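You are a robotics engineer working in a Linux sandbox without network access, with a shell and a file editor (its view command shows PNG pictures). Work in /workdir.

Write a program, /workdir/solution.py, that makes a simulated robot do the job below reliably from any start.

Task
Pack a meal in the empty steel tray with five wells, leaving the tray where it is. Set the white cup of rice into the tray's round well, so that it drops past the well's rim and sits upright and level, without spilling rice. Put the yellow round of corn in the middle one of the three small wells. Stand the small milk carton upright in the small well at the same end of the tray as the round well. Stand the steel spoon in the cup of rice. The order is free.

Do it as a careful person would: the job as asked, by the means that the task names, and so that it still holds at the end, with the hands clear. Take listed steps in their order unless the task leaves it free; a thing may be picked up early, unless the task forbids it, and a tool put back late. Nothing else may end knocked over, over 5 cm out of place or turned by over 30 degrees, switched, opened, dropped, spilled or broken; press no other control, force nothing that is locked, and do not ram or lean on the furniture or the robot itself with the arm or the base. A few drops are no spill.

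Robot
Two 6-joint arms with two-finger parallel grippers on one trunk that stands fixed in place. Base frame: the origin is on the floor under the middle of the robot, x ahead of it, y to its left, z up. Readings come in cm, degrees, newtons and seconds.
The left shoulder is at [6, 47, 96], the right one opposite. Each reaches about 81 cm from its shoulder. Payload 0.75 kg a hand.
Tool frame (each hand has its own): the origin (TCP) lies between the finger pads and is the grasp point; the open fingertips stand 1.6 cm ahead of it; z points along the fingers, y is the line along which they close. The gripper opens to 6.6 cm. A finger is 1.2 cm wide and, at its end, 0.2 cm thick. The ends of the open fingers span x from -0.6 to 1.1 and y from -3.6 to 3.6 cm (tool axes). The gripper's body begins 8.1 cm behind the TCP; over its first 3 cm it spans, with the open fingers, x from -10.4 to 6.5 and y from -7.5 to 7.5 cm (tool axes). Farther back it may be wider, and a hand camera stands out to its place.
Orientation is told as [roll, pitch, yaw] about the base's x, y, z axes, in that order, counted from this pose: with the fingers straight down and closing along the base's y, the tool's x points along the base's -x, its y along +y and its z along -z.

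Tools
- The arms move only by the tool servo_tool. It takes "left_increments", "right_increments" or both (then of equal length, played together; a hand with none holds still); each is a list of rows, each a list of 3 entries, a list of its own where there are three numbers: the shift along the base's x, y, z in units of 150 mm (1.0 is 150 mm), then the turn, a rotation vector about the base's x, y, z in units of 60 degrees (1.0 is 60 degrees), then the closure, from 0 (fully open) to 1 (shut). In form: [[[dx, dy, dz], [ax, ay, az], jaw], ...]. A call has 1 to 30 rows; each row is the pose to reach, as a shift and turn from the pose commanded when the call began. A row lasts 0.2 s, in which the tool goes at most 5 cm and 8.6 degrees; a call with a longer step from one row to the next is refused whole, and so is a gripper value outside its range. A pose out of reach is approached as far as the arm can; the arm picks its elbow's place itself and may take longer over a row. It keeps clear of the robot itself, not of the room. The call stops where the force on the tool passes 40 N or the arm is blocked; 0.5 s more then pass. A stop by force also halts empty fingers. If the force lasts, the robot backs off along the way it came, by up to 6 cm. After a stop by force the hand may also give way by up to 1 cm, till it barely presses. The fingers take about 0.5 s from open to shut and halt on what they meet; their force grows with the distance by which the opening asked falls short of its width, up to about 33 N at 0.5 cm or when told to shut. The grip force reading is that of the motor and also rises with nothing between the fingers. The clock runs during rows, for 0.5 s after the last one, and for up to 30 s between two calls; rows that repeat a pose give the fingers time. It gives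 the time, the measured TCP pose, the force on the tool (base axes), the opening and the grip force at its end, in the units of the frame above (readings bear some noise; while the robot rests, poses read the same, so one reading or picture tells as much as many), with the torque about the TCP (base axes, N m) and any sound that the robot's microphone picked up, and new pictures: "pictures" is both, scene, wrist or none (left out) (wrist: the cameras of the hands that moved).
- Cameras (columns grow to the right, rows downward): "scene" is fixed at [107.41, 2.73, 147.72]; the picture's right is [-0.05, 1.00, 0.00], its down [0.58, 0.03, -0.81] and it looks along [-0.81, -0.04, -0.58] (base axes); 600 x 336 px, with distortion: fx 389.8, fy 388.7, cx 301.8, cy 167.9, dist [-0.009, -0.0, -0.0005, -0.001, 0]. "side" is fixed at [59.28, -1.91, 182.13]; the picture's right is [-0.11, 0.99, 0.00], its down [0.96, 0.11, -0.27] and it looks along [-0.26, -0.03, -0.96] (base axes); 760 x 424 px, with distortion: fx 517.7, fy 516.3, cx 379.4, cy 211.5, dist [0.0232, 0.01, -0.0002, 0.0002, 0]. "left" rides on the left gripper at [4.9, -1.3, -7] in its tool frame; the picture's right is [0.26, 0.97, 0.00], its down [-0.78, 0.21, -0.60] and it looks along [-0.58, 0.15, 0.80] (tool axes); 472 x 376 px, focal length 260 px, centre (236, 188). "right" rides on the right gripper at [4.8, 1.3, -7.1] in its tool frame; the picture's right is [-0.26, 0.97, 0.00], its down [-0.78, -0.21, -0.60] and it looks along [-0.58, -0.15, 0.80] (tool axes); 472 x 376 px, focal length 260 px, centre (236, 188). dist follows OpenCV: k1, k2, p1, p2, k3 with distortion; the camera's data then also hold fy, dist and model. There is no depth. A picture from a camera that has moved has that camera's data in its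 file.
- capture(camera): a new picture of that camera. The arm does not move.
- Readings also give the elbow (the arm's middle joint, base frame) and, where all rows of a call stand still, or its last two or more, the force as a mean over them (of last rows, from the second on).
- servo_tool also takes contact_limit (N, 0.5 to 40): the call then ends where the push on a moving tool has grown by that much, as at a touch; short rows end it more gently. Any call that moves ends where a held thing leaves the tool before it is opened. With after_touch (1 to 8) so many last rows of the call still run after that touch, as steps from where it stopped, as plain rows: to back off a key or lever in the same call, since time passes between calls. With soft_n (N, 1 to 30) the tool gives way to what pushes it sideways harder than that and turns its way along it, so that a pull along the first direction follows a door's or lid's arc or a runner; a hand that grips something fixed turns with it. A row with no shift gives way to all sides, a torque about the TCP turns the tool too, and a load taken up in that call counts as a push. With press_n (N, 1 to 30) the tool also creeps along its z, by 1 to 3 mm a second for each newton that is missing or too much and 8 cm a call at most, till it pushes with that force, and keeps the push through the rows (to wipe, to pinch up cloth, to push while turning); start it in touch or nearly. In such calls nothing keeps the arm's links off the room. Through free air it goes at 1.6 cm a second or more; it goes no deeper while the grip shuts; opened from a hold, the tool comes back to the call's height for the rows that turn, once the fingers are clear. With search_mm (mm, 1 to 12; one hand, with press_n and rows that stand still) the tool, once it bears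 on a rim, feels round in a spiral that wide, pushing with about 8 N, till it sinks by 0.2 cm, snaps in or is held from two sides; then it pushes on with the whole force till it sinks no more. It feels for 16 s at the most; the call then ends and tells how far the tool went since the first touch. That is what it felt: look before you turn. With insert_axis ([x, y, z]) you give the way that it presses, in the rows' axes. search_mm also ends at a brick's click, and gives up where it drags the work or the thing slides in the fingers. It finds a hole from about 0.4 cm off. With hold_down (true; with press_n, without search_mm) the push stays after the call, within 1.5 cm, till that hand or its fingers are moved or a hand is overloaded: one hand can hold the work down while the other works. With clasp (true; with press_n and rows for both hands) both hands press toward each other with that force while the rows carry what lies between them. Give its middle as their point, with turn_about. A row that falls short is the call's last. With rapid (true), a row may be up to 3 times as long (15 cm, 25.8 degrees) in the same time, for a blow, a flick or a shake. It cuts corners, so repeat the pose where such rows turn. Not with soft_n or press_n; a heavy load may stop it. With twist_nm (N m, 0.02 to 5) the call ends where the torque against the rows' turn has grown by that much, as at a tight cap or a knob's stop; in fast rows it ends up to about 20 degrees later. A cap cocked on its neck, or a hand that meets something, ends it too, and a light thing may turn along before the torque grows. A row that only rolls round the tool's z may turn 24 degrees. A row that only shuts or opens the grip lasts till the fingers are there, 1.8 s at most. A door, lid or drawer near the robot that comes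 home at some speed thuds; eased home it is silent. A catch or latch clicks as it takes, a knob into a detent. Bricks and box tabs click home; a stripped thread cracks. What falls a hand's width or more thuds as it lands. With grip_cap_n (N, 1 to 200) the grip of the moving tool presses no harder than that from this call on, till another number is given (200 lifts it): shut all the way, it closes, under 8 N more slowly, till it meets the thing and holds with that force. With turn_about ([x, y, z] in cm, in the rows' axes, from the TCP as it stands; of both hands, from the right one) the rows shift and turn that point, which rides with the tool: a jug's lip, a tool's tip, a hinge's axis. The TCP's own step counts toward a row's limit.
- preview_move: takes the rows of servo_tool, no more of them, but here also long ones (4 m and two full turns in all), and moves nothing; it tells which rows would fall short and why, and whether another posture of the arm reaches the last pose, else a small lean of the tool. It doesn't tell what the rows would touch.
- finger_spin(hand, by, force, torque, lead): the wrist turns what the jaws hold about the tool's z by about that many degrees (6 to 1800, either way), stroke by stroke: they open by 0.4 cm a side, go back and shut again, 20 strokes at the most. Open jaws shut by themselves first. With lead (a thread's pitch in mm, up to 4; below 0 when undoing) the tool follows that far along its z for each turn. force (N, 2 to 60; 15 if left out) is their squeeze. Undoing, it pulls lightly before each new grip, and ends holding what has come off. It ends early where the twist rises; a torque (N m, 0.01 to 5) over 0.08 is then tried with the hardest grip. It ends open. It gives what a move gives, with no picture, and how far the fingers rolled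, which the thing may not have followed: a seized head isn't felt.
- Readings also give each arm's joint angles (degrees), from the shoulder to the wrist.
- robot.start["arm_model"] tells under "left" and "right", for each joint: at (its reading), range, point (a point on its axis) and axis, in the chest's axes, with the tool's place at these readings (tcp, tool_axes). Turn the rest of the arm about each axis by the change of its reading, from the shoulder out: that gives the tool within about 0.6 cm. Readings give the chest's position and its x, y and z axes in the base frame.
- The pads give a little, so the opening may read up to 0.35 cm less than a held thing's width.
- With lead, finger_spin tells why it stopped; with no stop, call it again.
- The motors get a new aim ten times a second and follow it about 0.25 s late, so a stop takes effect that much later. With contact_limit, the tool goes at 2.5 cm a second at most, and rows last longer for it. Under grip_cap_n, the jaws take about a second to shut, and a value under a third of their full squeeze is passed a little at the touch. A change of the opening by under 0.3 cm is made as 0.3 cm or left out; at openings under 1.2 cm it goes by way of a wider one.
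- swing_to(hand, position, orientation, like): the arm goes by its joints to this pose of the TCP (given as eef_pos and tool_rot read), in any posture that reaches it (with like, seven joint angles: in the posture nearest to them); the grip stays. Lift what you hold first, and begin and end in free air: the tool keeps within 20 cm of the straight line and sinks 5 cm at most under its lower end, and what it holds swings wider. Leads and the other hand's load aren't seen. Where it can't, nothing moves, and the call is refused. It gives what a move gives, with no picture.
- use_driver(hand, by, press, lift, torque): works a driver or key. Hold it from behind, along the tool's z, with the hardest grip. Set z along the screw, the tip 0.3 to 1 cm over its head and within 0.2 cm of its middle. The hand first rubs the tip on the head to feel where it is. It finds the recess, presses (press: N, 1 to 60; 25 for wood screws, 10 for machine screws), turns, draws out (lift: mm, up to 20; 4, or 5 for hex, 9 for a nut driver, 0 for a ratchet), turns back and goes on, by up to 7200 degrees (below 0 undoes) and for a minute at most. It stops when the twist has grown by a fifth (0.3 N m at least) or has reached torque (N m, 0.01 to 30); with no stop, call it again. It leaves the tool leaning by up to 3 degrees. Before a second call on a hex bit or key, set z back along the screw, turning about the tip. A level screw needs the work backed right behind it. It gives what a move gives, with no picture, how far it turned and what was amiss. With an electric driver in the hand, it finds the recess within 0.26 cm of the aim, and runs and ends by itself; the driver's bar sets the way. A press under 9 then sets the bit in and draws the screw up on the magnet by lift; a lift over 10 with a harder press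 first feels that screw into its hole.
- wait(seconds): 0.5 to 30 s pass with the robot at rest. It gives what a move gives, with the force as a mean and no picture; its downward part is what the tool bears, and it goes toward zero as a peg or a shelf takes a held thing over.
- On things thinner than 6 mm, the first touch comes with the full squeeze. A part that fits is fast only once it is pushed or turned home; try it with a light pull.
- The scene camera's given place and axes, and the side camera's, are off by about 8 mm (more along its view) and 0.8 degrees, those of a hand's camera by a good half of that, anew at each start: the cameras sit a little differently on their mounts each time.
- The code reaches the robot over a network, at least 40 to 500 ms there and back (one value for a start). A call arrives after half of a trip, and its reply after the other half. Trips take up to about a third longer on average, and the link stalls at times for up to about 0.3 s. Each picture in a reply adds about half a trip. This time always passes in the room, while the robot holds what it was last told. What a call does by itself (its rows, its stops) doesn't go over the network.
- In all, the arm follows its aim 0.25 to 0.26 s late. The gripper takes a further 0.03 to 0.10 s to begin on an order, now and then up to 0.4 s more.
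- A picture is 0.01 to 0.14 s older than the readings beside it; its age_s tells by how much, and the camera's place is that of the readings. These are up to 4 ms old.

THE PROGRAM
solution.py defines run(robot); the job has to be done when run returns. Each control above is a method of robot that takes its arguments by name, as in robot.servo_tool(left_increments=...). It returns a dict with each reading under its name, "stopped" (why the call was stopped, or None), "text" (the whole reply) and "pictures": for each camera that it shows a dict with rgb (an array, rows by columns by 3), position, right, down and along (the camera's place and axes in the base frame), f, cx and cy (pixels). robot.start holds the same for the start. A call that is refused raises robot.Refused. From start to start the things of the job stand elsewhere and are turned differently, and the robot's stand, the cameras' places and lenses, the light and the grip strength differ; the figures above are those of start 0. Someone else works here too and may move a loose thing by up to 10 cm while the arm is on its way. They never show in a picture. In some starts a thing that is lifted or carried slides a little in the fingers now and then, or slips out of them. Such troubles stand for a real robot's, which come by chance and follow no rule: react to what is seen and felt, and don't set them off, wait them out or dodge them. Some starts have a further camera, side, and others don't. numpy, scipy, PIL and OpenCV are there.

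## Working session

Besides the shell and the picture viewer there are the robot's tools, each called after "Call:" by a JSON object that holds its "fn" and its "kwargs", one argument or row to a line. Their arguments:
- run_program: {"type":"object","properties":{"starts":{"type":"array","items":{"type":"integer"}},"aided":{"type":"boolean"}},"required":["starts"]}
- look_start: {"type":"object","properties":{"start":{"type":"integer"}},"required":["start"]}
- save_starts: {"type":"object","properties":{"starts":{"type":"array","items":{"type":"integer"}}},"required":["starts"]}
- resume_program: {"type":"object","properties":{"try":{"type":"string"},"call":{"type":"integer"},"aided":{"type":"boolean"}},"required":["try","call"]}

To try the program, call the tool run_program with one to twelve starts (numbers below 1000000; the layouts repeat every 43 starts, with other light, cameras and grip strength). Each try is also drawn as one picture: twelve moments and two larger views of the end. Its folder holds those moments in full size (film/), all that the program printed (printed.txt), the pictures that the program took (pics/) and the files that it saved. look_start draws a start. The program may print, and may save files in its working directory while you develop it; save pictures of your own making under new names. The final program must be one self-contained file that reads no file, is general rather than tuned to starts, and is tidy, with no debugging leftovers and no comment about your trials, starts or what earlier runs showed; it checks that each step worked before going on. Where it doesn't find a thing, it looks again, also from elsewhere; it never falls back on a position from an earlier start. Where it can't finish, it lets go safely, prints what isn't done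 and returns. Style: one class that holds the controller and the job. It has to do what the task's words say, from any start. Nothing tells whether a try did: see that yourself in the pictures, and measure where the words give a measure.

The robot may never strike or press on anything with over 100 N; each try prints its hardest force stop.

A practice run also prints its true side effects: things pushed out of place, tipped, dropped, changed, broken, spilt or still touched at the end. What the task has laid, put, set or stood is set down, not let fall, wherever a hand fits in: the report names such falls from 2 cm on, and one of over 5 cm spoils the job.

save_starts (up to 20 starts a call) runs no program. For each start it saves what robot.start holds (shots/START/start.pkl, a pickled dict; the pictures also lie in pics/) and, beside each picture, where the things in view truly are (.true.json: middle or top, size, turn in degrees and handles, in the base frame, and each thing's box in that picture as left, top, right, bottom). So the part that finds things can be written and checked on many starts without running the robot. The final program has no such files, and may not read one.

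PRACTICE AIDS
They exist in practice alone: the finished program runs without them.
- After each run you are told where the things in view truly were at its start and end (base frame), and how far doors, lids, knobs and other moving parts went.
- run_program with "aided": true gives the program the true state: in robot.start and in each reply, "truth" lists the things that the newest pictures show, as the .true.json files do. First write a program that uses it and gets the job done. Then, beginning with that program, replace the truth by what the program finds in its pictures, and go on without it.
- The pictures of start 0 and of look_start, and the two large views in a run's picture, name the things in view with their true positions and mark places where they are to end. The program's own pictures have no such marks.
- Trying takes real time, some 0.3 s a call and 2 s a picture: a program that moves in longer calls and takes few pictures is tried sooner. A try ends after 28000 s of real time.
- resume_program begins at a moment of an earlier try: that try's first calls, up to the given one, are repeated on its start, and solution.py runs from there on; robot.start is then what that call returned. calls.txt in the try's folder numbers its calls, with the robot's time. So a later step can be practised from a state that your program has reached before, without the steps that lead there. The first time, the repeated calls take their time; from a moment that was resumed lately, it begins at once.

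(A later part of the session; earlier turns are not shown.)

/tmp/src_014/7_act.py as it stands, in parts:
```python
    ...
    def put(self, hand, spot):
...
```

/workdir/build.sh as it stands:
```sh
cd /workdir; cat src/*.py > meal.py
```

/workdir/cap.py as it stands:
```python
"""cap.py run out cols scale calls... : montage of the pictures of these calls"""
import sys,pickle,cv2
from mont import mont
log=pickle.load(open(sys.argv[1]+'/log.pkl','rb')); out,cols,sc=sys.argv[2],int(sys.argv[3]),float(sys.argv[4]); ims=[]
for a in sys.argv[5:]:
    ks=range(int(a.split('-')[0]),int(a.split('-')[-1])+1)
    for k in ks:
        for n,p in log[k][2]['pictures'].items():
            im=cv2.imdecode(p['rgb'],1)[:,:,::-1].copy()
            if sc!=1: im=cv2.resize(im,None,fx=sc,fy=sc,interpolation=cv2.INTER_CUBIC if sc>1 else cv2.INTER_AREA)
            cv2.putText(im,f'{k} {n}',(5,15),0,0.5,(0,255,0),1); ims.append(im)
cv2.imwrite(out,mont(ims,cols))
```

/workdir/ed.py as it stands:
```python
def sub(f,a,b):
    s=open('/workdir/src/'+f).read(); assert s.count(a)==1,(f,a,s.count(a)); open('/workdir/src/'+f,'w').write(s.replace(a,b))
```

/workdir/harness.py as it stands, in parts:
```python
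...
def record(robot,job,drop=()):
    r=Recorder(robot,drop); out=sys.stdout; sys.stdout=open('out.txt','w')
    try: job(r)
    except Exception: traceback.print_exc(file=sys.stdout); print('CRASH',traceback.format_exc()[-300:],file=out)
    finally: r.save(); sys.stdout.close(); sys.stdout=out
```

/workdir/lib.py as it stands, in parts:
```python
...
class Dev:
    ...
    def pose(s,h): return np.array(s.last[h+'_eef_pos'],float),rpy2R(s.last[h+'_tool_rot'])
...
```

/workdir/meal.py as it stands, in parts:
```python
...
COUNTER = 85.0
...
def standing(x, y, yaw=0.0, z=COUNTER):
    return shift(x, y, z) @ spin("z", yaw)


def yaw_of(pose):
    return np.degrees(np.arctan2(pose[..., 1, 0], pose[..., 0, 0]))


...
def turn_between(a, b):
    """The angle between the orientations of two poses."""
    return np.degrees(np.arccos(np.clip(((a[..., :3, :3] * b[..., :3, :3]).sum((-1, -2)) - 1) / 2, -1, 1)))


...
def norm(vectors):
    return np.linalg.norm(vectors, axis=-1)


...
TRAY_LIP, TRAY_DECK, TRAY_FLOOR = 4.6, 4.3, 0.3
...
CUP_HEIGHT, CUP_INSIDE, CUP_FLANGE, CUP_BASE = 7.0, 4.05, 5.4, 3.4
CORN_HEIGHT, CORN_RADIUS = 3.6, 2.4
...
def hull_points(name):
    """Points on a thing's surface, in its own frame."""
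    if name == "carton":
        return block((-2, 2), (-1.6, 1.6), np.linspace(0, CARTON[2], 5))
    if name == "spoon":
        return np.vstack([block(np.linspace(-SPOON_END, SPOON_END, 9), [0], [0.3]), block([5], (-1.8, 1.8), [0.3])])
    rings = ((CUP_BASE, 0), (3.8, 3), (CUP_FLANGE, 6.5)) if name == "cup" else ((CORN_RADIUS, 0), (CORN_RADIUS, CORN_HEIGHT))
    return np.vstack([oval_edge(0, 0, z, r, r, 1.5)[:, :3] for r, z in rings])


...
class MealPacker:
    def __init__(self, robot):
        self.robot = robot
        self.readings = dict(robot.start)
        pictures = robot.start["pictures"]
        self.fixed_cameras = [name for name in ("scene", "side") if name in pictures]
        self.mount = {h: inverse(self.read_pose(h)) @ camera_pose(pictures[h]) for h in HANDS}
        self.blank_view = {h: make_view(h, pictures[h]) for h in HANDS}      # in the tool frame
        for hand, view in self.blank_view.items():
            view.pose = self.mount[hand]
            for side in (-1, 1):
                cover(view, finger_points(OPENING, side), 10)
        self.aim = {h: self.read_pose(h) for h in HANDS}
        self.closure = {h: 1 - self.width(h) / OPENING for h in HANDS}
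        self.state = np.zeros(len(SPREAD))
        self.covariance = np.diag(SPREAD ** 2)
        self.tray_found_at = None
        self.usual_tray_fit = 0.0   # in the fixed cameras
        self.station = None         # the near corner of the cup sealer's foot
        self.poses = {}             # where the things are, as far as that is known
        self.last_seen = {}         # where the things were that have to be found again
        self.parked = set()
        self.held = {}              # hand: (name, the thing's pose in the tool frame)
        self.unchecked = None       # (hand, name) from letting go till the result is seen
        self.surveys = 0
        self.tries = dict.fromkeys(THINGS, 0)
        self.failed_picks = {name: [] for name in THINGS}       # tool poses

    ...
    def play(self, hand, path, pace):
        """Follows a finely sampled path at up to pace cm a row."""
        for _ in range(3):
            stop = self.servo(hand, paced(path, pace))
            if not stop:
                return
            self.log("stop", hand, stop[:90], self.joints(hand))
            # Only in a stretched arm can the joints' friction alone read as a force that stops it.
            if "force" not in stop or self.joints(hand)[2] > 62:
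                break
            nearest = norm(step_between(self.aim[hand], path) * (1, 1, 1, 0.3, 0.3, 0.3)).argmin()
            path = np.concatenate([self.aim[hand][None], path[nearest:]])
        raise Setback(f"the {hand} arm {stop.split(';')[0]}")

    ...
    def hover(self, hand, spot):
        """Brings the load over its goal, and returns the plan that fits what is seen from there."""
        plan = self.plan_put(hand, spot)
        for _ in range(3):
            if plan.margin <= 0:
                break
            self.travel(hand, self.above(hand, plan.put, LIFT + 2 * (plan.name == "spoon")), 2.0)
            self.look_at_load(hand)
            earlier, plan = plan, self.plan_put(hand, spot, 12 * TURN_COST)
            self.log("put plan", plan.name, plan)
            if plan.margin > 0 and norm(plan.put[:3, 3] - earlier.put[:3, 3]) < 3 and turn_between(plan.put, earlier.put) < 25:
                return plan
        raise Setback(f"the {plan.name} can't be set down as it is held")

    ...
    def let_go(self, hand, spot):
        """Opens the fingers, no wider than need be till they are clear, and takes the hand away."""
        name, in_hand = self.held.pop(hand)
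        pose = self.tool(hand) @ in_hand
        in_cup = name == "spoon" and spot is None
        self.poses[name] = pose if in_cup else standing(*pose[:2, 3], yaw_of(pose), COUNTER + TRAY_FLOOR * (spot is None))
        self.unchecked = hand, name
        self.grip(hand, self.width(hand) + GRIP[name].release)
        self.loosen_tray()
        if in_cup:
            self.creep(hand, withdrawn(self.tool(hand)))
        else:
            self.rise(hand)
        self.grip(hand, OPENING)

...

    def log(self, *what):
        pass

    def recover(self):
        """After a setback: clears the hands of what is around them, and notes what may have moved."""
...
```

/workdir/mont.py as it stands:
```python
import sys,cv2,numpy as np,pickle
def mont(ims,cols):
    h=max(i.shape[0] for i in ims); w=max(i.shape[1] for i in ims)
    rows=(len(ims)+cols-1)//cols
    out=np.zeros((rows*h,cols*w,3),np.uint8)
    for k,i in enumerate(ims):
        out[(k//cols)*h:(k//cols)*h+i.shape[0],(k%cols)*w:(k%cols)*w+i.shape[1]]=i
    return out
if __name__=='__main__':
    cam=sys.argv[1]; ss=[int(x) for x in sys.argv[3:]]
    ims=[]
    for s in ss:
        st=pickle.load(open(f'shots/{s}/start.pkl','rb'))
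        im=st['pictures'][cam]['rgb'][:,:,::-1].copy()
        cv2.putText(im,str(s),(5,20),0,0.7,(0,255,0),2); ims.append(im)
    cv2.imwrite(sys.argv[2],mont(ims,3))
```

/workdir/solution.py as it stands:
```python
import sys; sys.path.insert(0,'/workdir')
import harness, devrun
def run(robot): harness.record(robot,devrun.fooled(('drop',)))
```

```bash
cd /workdir; python rep.py runs/026* | cut -c1-160; grep -v rival runs/026_start59/out.txt | grep carton | tail -12 | cut -c1-150; python cap.py runs/026_start59 v/a.png 3 1 105-112 ; grep -E 'believe carton' runs/026_start59/out.txt | cut -c1-12 | tr '\n' ' '
```

```text
== 026_start59 corn 0.4 z87.1 t0|cup 0.2 z88.9 t0|cart 0.5 z90.1 t0|spoon r4.4 z92.8 t58 minlik 0.39 The meal is packed. cpu 83 t 534.8
   Setback: dropped on purpose.
   [52 t128] doubt corn [42.22 15.18 87.66] y87 t90 TRUE d[0.22 0.68 0.36] y-1 t90 0.33
   Setback: dropped on purpose.
== 026_start65 corn 0.1 z87.1 t0|cup 0.4 z88.9 t0|cart 0.6 z90.1 t0|spoon r4.2 z93.4 t115 minlik 0.45 The meal is packed. cpu 50 t 384.8
== 026_start67 corn 0.1 z87.1 t0|cup 0.4 z88.9 t0|cart 0.9 z90.1 t0|spoon r3.9 z93.0 t117 minlik 0.3 The meal is packed. cpu 68 t 465.8
   Setback: dropped on purpose.
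[112 t264] believe carton [37.4   4.9  87.25] y-102 t90 TRUE d[0.   0.3  0.25] y124 t90 0.48
[177 t387] plan carton left m1.00 pick[35.15  3.33 88.01] t45 put[49.21  1.71 92.79] t45 e0 
[180 t398] believe carton [37.67  4.73 87.04] y-117 t90 TRUE d[0.27 0.13 0.04] y124 t90 0.61
[184 t404] believe carton [37.71  4.67 87.12] y-119 t90 TRUE d[0.31 0.07 0.12] y124 t90 0.65
[190 t413] at grip carton [ 0.06  0.03 -0.08 -0.14  0.03 -0.14]
[191 t417] shut carton 3.04 8.40
[195 t420] load carton [37.62  4.03 95.42] y-129 t93 TRUE d[0.02 0.03 0.22] y-38 t90 0.48 [-0.27  0.14 -0.52 -0.77 -2.68 -1.37] 3.04
[200 t432] load carton [49.31  1.08 96.36] y90 t1 TRUE d[ 0.01 -0.02 -0.14] y91 t2 0.38 [ 0.15 -0.19  0.12 -0.22  1.31  1.05] 3.04
[200 t432] put plan carton left m1.00 pick[49.22  1.64 98.78] t46 put[49.17  1.5  92.47] t47 e0 
[206 t445] at put carton [ 0.13 -0.15 -0.06 -0.43 -0.29  0.15] 6.80
[213 t454] believe carton [49.57  0.8  90.22] y91 t0 TRUE d[ 0.07 -0.    0.12] y92 t0 0.49
[245 t526] believe carton [49.49  0.86 90.22] y91 t0 TRUE d[-0.01  0.06  0.12] y92 t0 0.49
[26 t61] bel [87 t216] be [91 t222] be [112 t264] b [180 t398] b [184 t404] b [213 t454] b [245 t526] b 
```

View /workdir/v/a.png

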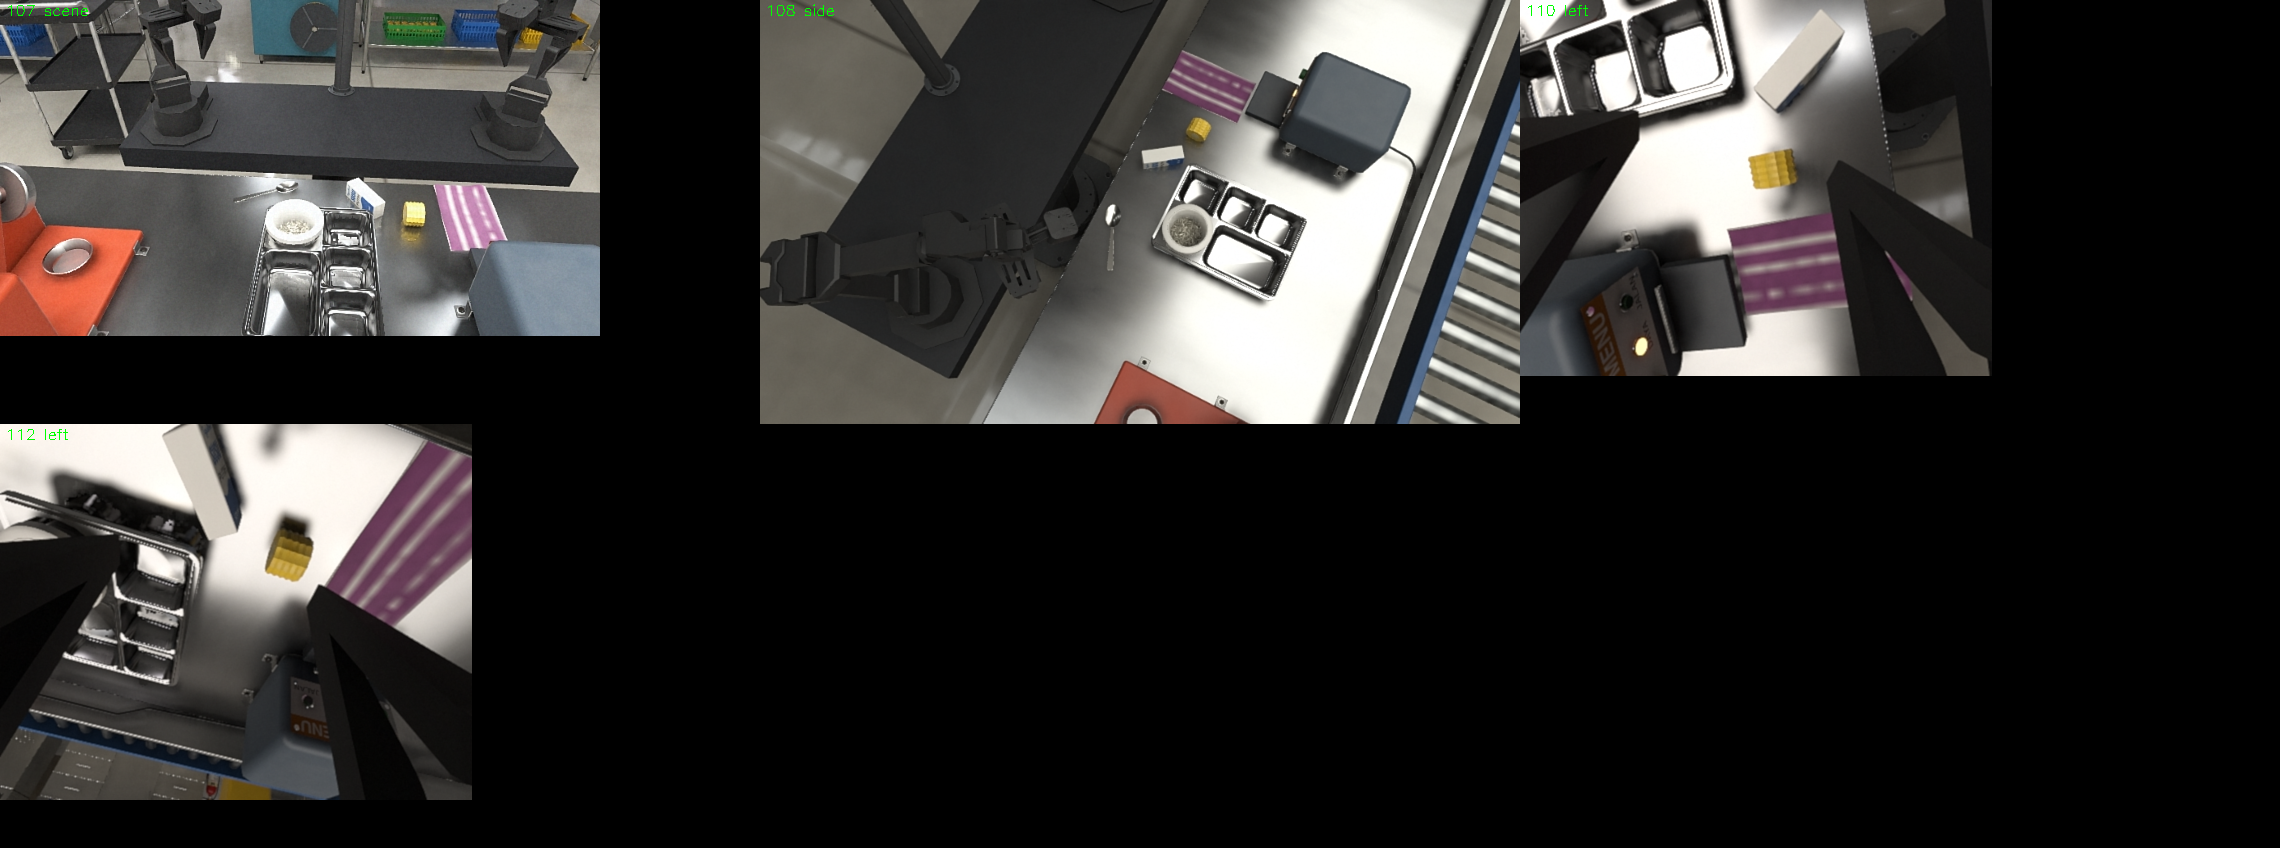

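```bash
cd /workdir; sed -i "s/('drop',)/('tray',)/" solution.py; cat solution.py
```

```text
import sys; sys.path.insert(0,'/workdir')
import harness, devrun
def run(robot): harness.record(robot,devrun.fooled(('tray',)))
```

Call:
{"fn": "run_program", "kwargs": {
  "starts": [51,52,54],
  "aided": true
}}

```text
start 51: the program ran to its end; ended at 326 s after 171 calls; force stops 0; side effects: none; picture: runs/027_start51/film.png
truly, at the start (base frame, cm): rice measuring cup middle [36.6, -34.4, 88.5], turned 33.0 degrees; left meal tray round well top [54.5, -16.3, 85.3], turned -61.0 degrees; corn round middle [50.7, 19.8, 86.8], turned -170.0 degrees; left meal tray middle small well top [57.1, -3.4, 85.3], turned -61.0 degrees; small plain milk carton middle [33.6, 8.3, 89.7], turned 37.0 degrees; left meal tray corner well top [48.9, -7.9, 85.3], turned -61.0 degrees; tasting spoon middle [32.9, -10.4, 85.2], turned 91.0 degrees; label printer start button middle [58.3, 40.0, 93.2], slid to -0.0 (shut 0.0, open 0.5); counter cloth middle [39.4, 31.8, 85.1], its own corners [[49.5, 25.9, 85.1], [49.4, 26.1, 85.3], [29.4, 26.4, 85.2], [29.5, 26.1, 85.1]], 52% lying open; steel meal tray middle [59.7, -8.1, 87.3], turned -61.0 degrees; cup sealer lever middle [65.2, -45.0, 110.3], turned to -0.0 degrees (shut 0.0, open 63.0)
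truly, at the end (base frame, cm): rice measuring cup middle [54.2, -16.3, 88.9], turned 66.0 degrees; left meal tray round well top [54.5, -16.3, 85.3], turned -61.0 degrees; corn round middle [57.2, -3.4, 87.1], turned -156.0 degrees; left meal tray middle small well top [57.1, -3.4, 85.3], turned -61.0 degrees; small plain milk carton middle [48.8, -7.5, 90.1], turned 26.0 degrees; left meal tray corner well top [49.0, -7.9, 85.3], turned -61.0 degrees; tasting spoon middle [58.5, -17.8, 92.9], turned 159.0 degrees; counter cloth middle [39.4, 31.8, 85.1], its own corners [[49.5, 25.9, 85.1], [49.4, 26.1, 85.3], [29.4, 26.4, 85.2], [29.5, 26.1, 85.1]], 52% lying open; label printer start button middle [58.3, 40.0, 93.2], slid to -0.0 (shut 0.0, open 0.5); cup sealer lever middle [65.2, -45.0, 110.3], turned to -0.0 degrees (shut 0.0, open 63.0); cup sealer switch middle [48.7, -59.5, 89.0], turned to 0.0 degrees (shut 0.0, open 90.0)
truly, parts that move: label printer start button slides from 0 (shut) to 5 (open) mm: -0 at the start, -0 to -0 on the way, -0 at the end; cup sealer lever turns from 0 (shut) to 63 (open) degrees: -0 at the start, -0 to -0 on the way, -0 at the end; cup sealer switch turns from 0 (shut) to 90 (open) degrees: 0 at the start, 0 to 0 on the way, 0 at the end; packing counter third column first drawer slides from 0 (shut) to 432 (open) mm: 0 at the start, 0 to 0 on the way, 0 at the end; sealing film roll turns from 0 (shut) to 360 (open) degrees: 0 at the start, 0 to 0 on the way, 0 at the end; packing counter third column second drawer slides from 0 (shut) to 432 (open) mm: 0 at the start, 0 to 0 on the way, 0 at the end

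start 52: the program ran to its end; ended at 335 s after 178 calls; force stops 0; side effects: none; picture: runs/027_start52/film.png
truly, at the start (base frame, cm): rice measuring cup middle [40.2, -17.1, 88.5], turned -172.0 degrees; left meal tray round well top [49.8, 0.4, 85.3], turned -90.0 degrees; corn round middle [48.2, 21.8, 86.8], turned 179.0 degrees; left meal tray middle small well top [58.4, 10.4, 85.3], turned -90.0 degrees; small plain milk carton middle [34.9, 18.3, 89.7], turned -156.0 degrees; left meal tray corner well top [49.1, 10.4, 85.3], turned -90.0 degrees; tasting spoon middle [35.0, -1.8, 85.2], turned -119.0 degrees; counter cloth middle [39.4, 36.8, 85.1], its own corners [[49.5, 30.9, 85.1], [49.4, 31.1, 85.3], [29.4, 31.4, 85.2], [29.5, 31.1, 85.1]], 52% lying open; steel meal tray middle [58.4, 5.0, 87.3], turned -90.0 degrees; label printer start button middle [58.3, 45.0, 93.2], slid to -0.0 (shut 0.0, open 0.5)
truly, at the end (base frame, cm): rice measuring cup middle [50.2, 0.7, 88.9], turned -168.0 degrees; left meal tray round well top [49.9, 0.6, 85.3], turned -90.0 degrees; corn round middle [58.6, 10.5, 87.1], turned 121.0 degrees; left meal tray middle small well top [58.6, 10.6, 85.3], turned -90.0 degrees; small plain milk carton middle [50.0, 10.3, 90.1], turned 179.0 degrees; left meal tray corner well top [49.3, 10.6, 85.3], turned -90.0 degrees; tasting spoon middle [54.3, -0.7, 92.5], turned 155.0 degrees; counter cloth middle [39.4, 36.8, 85.1], its own corners [[49.5, 30.9, 85.1], [49.4, 31.1, 85.3], [29.4, 31.4, 85.2], [29.5, 31.1, 85.1]], 52% lying open; label printer start button middle [58.3, 45.0, 93.2], slid to -0.0 (shut 0.0, open 0.5); cup sealer lever middle [65.2, -40.0, 110.3], turned to -0.0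 degrees (shut 0.0, open 63.0); cup sealer switch middle [48.7, -54.5, 89.0], turned to 0.0 degrees (shut 0.0, open 90.0)
truly, parts that move: label printer start button slides from 0 (shut) to 5 (open) mm: -0 at the start, -0 to -0 on the way, -0 at the end; cup sealer lever turns from 0 (shut) to 63 (open) degrees: -0 at the start, -0 to -0 on the way, -0 at the end; cup sealer switch turns from 0 (shut) to 90 (open) degrees: 0 at the start, 0 to 0 on the way, 0 at the end; packing counter third column first drawer slides from 0 (shut) to 432 (open) mm: 0 at the start, 0 to 0 on the way, 0 at the end; sealing film roll turns from 0 (shut) to 360 (open) degrees: 0 at the start, 0 to 0 on the way, 0 at the end

start 54: the program ran to its end; ended at 342 s after 172 calls; force stops 0; side effects: none; picture: runs/027_start54/film.png
truly, at the start (base frame, cm): rice measuring cup middle [36.4, -23.7, 88.5], turned -100.0 degrees; left meal tray round well top [40.0, -4.6, 85.3], turned -90.0 degrees; corn round middle [41.9, 18.0, 86.8], turned 104.0 degrees; left meal tray middle small well top [48.6, 5.4, 85.3], turned -90.0 degrees; small plain milk carton middle [34.6, 15.8, 89.7], turned 28.0 degrees; left meal tray corner well top [39.3, 5.4, 85.3], turned -90.0 degrees; tasting spoon middle [35.9, -14.3, 85.2], turned 176.0 degrees; steel meal tray middle [48.6, 0.0, 87.3], turned -90.0 degrees; counter cloth middle [39.4, 31.8, 85.1], its own corners [[49.5, 25.9, 85.1], [49.4, 26.1, 85.3], [29.4, 26.4, 85.2], [29.5, 26.1, 85.1]], 52% lying open; cup sealer lever middle [65.2, -45.0, 110.3], turned to -0.0 degrees (shut 0.0, open 63.0)
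truly, at the end (base frame, cm): rice measuring cup middle [40.2, -4.4, 88.9], turned -103.0 degrees; left meal tray round well top [40.0, -4.5, 85.3], turned -90.0 degrees; corn round middle [48.6, 5.4, 87.1], turned 160.0 degrees; left meal tray middle small well top [48.7, 5.5, 85.3], turned -90.0 degrees; small plain milk carton middle [39.6, 5.1, 90.1], turned 1.0 degrees; left meal tray corner well top [39.4, 5.5, 85.3], turned -90.0 degrees; tasting spoon middle [44.8, -5.2, 93.2], turned 171.0 degrees; counter cloth middle [39.4, 31.8, 85.1], its own corners [[49.5, 25.9, 85.1], [49.4, 26.1, 85.3], [29.4, 26.4, 85.2], [29.5, 26.1, 85.1]], 52% lying open; label printer start button middle [58.3, 40.0, 93.2], slid to -0.0 (shut 0.0, open 0.5); cup sealer lever middle [65.2, -45.0, 110.3], turned to -0.0 degrees (shut 0.0, open 63.0); cup sealer switch middle [48.7, -59.5, 89.0], turned to 0.0 degrees (shut 0.0, open 90.0)
truly, parts that move: cup sealer lever turns from 0 (shut) to 63 (open) degrees: -0 at the start, -0 to -0 on the way, -0 at the end; label printer start button slides from 0 (shut) to 5 (open) mm: -0 at the start, -0 to -0 on the way, -0 at the end; cup sealer switch turns from 0 (shut) to 90 (open) degrees: 0 at the start, 0 to 0 on the way, 0 at the end; packing counter third column first drawer slides from 0 (shut) to 432 (open) mm: 0 at the start, 0 to 0 on the way, 0 at the end; sealing film roll turns from 0 (shut) to 360 (open) degrees: 0 at the start, 0 to 0 on the way, 0 at the end
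```

```bash
cd /workdir; python rep.py runs/027* | cut -c1-160; grep -hE 'FOOL|tray anew' runs/027*/out.txt | cut -c1-150
```

```text
== 027_start51 corn 0.1 z87.1 t0|cup 0.3 z88.9 t0|cart 0.4 z90.1 t0|spoon r4.6 z92.9 t58 minlik 0.31 The meal is packed. cpu 52 t 326.1
   [78 t152] load cup [ 51.68 -13.96  94.92] y44 t6 TRUE d[ 0.58 -0.06  0.42] y77 t7 0.63 [-0.74  0.24  1.06 -5.46 -3.32 -2.1 ] 1.53
== 027_start52 corn 0.1 z87.1 t0|cup 0.3 z88.9 t0|cart 0.8 z90.1 t0|spoon r4.3 z92.5 t56 minlik 0.41 The meal is packed. cpu 50 t 334.6
== 027_start54 corn 0.1 z87.1 t0|cup 0.2 z88.9 t0|cart 0.4 z90.1 t0|spoon r4.7 z93.2 t63 minlik 0.46 The meal is packed. cpu 53 t 341.7
FOOL tray [-1.82 -1.03  0.   -0.   -0.    0.82]
[47 t105] tray anew tray [60.38 -8.01 87.3 ] y-60 t0 TRUE d[ 0.68  0.09 -0.  ] y-61 t0 [ 1.8   0.99  0.   -0.    0.   -0.76]
FOOL tray [-5.7   2.85  0.   -0.    0.   11.72]
[77 t152] tray anew tray [60.31 -7.96 87.3 ] y-60 t0 TRUE d[0.61 0.14 0.  ] y-61 t0 [  5.68  -2.85   0.    -0.     0.   -11.64]
FOOL tray [-4.69 -1.98  0.    0.    0.   -9.45]
[112 t214] tray anew tray [60.37 -7.98 87.3 ] y-60 t0 TRUE d[ 0.67  0.12 -0.  ] y-61 t0 [ 4.72  2.05 -0.    0.    0.    9.78]
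FOOL tray [ -5.72   3.06   0.    -0.    -0.   -14.97]
[151 t289] tray anew tray [60.38 -8.01 87.3 ] y-60 t0 TRUE d[0.68 0.09 0.  ] y-61 t0 [ 5.75 -3.    0.    0.   -0.   15.89]
FOOL tray [-3.47 -5.79  0.   -0.   -0.   -1.72]
[44 t103] tray anew tray [57.51  5.03 87.3 ] y-90 t0 TRUE d[-0.89  0.03 -0.  ] y-90 t0 [ 3.47  5.8   0.   -0.    0.    1.66]
FOOL tray [-7.55  0.94  0.    0.   -0.    7.07]
[80 t160] tray anew tray [57.49  5.01 87.3 ] y-90 t0 TRUE d[-0.91  0.01  0.  ] y-90 t0 [ 7.58 -0.93  0.   -0.    0.   -7.22]
FOOL tray [-1.52 -4.65  0.    0.    0.   -2.25]
[119 t224] tray anew tray [57.66  5.17 87.3 ] y-90 t0 TRUE d[-0.94 -0.03  0.  ] y-90 t0 [ 1.53  4.71 -0.   -0.   -0.    2.3 ]
FOOL tray [-5.71 -3.42  0.   -0.   -0.    5.59]
[157 t296] tray anew tray [57.68  5.18 87.3 ] y-90 t0 TRUE d[-0.92 -0.02  0.  ] y-90 t0 [ 5.69  3.39 -0.   -0.   -0.   -5.49]
FOOL tray [ -1.2    2.24   0.    -0.    -0.   -14.86]
[43 t105] tray anew tray [48.98 -0.06 87.3 ] y-90 t0 TRUE d[ 0.38 -0.06 -0.  ] y-90 t0 [ 1.17 -2.24 -0.   -0.    0.   14.92]
FOOL tray [-3.87 -0.64  0.   -0.   -0.    8.96]
[73 t159] tray anew tray [49.01 -0.1  87.3 ] y-90 t0 TRUE d[ 0.41 -0.1  -0.  ] y-90 t0 [ 3.9   0.6  -0.    0.   -0.   -8.92]
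FOOL tray [-4.88  3.61  0.   -0.   -0.   -3.27]
[111 t226] tray anew tray [49.09 -0.03 87.3 ] y-90 t0 TRUE d[ 0.39 -0.13 -0.  ] y-90 t0 [ 4.91 -3.57  0.   -0.    0.    3.21]
FOOL tray [-5.58 -0.68  0.   -0.    0.    7.13]
[154 t306] tray anew tray [49.09 -0.01 87.3 ] y-90 t0 TRUE d[ 0.49 -0.11 -0.  ] y-90 t0 [ 5.57  0.65  0.    0.    0.   -6.9 ]
```

```bash
cd /workdir; cat > t44.py <<'E'
import pickle,glob,numpy as np,re
K={'rice measuring cup':'cup','corn round':'corn','small plain milk carton':'carton','tasting spoon':'spoon','steel meal tray':'tray','counter cloth':'cloth'}
n=0
for f in sorted(glob.glob('runs/*/log.pkl')):
    try: log=pickle.load(open(f,'rb'))
    except Exception as e: continue
    last={}; near={}; any_truth=False
    for k,(c,kw,r) in enumerate(log):
        for name,(p,k0) in last.items():
            for h in('left','right'):
                if h+'_eef_pos' in r: near[name]=min(near.get(name,99),np.linalg.norm(np.subtract(r[h+'_eef_pos'],p)))
        for t in r.get('truth') or []:
            if t['name'] in K and 'centre' in t:
                any_truth=True; name=K[t['name']]; p=np.array(t['centre'])
                if name in last and np.linalg.norm(p-last[name][0])>1.8 and (name in('tray','cloth') or (near.get(name,99)>7.5 and last[name][0][2]<90.3)):
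                    print(f[5:-8],name,last[name][1],k,last[name][0],p,'nearest tool',round(near.get(name,99),1))
                if name not in last or np.linalg.norm(p-last[name][0])>0.5: near[name]=99
                last[name]=(p,k)
    n+=any_truth
print(n,'runs')
E
python t44.py
```

```text
Traceback (most recent call last):
  File "/workdir/t44.py", line 8, in <module>
    for k,(c,kw,r) in enumerate(log):
          ^^^^^^^^
ValueError: too many values to unpack (expected 3)
```

```bash
cd /workdir; sed -i "s/    last={}; near/    if not isinstance(log,list) or len(log[0])!=3: continue\n    last={}; near/" t44.py; python t44.py
```

```text
011_start5 spoon 183 184 [ 37.9 -10.3  85.2] [ 37.9 -10.5  92. ] nearest tool 8.9
014_start10 cup 94 95 [ 37.2 -36.6  88.6] [ 37.5 -37.   96.7] nearest tool 12.6
015_start14 tray 73 74 [55.3 -0.4 87.3] [56.5 -2.3 87.3] nearest tool 6.2
017_start18 corn 90 91 [60.  -2.8 89.7] [59.5 -3.7 96.5] nearest tool 8.6
026_start67 cup 164 165 [ 64.1 -12.4  90.2] [ 64.4 -12.7  92.7] nearest tool 8.3
64 runs
```

```bash
cd /workdir; cat > final.py <<'E'
import re
s=open('meal.py').read()
s=s.replace('''    def log(self, *what):
        pass

''','')
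s=''.join(l for l in s.splitlines(True) if 'self.log(' not in l)
open('final_solution.py','w').write(s)
import ast
t=ast.parse(s)
names=[n.id for n in ast.walk(t) if isinstance(n,ast.Name) and isinstance(n.ctx,ast.Load)]+[n.attr for n in ast.walk(t) if isinstance(n,ast.Attribute) and isinstance(n.ctx,ast.Load)]
for n in ast.walk(t):
    if isinstance(n,ast.FunctionDef):
        if n.name not in names and n.name not in('run','__init__'): print('unused def',n.name)
        loads={x.id for x in ast.walk(n) if isinstance(x,ast.Name) and isinstance(x.ctx,ast.Load)}
        for x in ast.walk(n):
            if isinstance(x,ast.Name) and isinstance(x.ctx,ast.Store) and x.id not in loads and x.id!='_': print('unused local',n.name,x.id)
        for a in n.args.args:
            if a.arg not in loads and a.arg!='self': print('unused arg',n.name,a.arg)
for n in t.body:
    if isinstance(n,ast.Assign):
        for x in ast.walk(n.targets[0]):
            if isinstance(x,ast.Name) and x.id not in names: print('unused const',x.id)
for n in ast.walk(t):
    if isinstance(n,ast.Attribute) and isinstance(n.ctx,ast.Store) and n.attr not in names: print('unused attr',n.attr)
L=s.split('\n'); print(len(L),'lines; longer than 120:',[(i+1,len(l)) for i,l in enumerate(L) if len(l)>120])
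E
sh build.sh; python final.py; grep -nE '#|"""' final_solution.py | grep -iE 'start [0-9]|trial|run[s ]|earlier|seen so far|debug|todo|often|usual' 
```

```text
1578 lines; longer than 120: [(328, 125), (1423, 127), (1448, 122)]
595:# The carton's blue foot is often in the dark, so it counts for little.
607:# How each thing is held: the opening on the way there, the squeeze, the usual width and the
647:        self.usual_tray_fit = 0.0   # in the fixed cameras
```

```bash
cd /workdir; python - <<'E'
from ed import sub
sub('2_shapes.py','''    rings = ((CUP_BASE, 0), (3.8, 3), (CUP_FLANGE, 6.5)) if name == "cup" else ((CORN_RADIUS, 0), (CORN_RADIUS, CORN_HEIGHT))
''','''    rings = {"cup": ((CUP_BASE, 0), (3.8, 3), (CUP_FLANGE, 6.5)),
             "corn": ((CORN_RADIUS, 0), (CORN_RADIUS, CORN_HEIGHT))}[name]
''')
sub('7_act.py','''            if plan.margin > 0 and norm(plan.put[:3, 3] - earlier.put[:3, 3]) < 3 and turn_between(plan.put, earlier.put) < 25:
                return plan
''','''            close = norm(plan.put[:3, 3] - earlier.put[:3, 3]) < 3 and turn_between(plan.put, earlier.put) < 25
            if plan.margin > 0 and close:
                return plan
''')
sub('7_act.py','''        self.poses[name] = pose if in_cup else standing(*pose[:2, 3], yaw_of(pose), COUNTER + TRAY_FLOOR * (spot is None))
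''','''        floor = COUNTER + TRAY_FLOOR * (spot is None)
        self.poses[name] = pose if in_cup else standing(*pose[:2, 3], yaw_of(pose), floor)
''')
sub('4_control.py','''# The carton's blue foot is often in the dark, so it counts for little.''','''# The carton's blue foot may be shaded or turned away, so it counts for little.''')
E
sh build.sh; python final.py; cp meal.py /tmp/meal_028.py; cat > solution.py <<'E'
import sys; sys.path.insert(0,'/workdir')
import harness, devrun
def run(robot): harness.record(robot,devrun.job)
E
python -c "print([(n,n%43) for n in (86,89,92,96,99,105,106,107,112,115)])"
```

```text
1581 lines; longer than 120: []
[(86, 0), (89, 3), (92, 6), (96, 10), (99, 13), (105, 19), (106, 20), (107, 21), (112, 26), (115, 29)]
```

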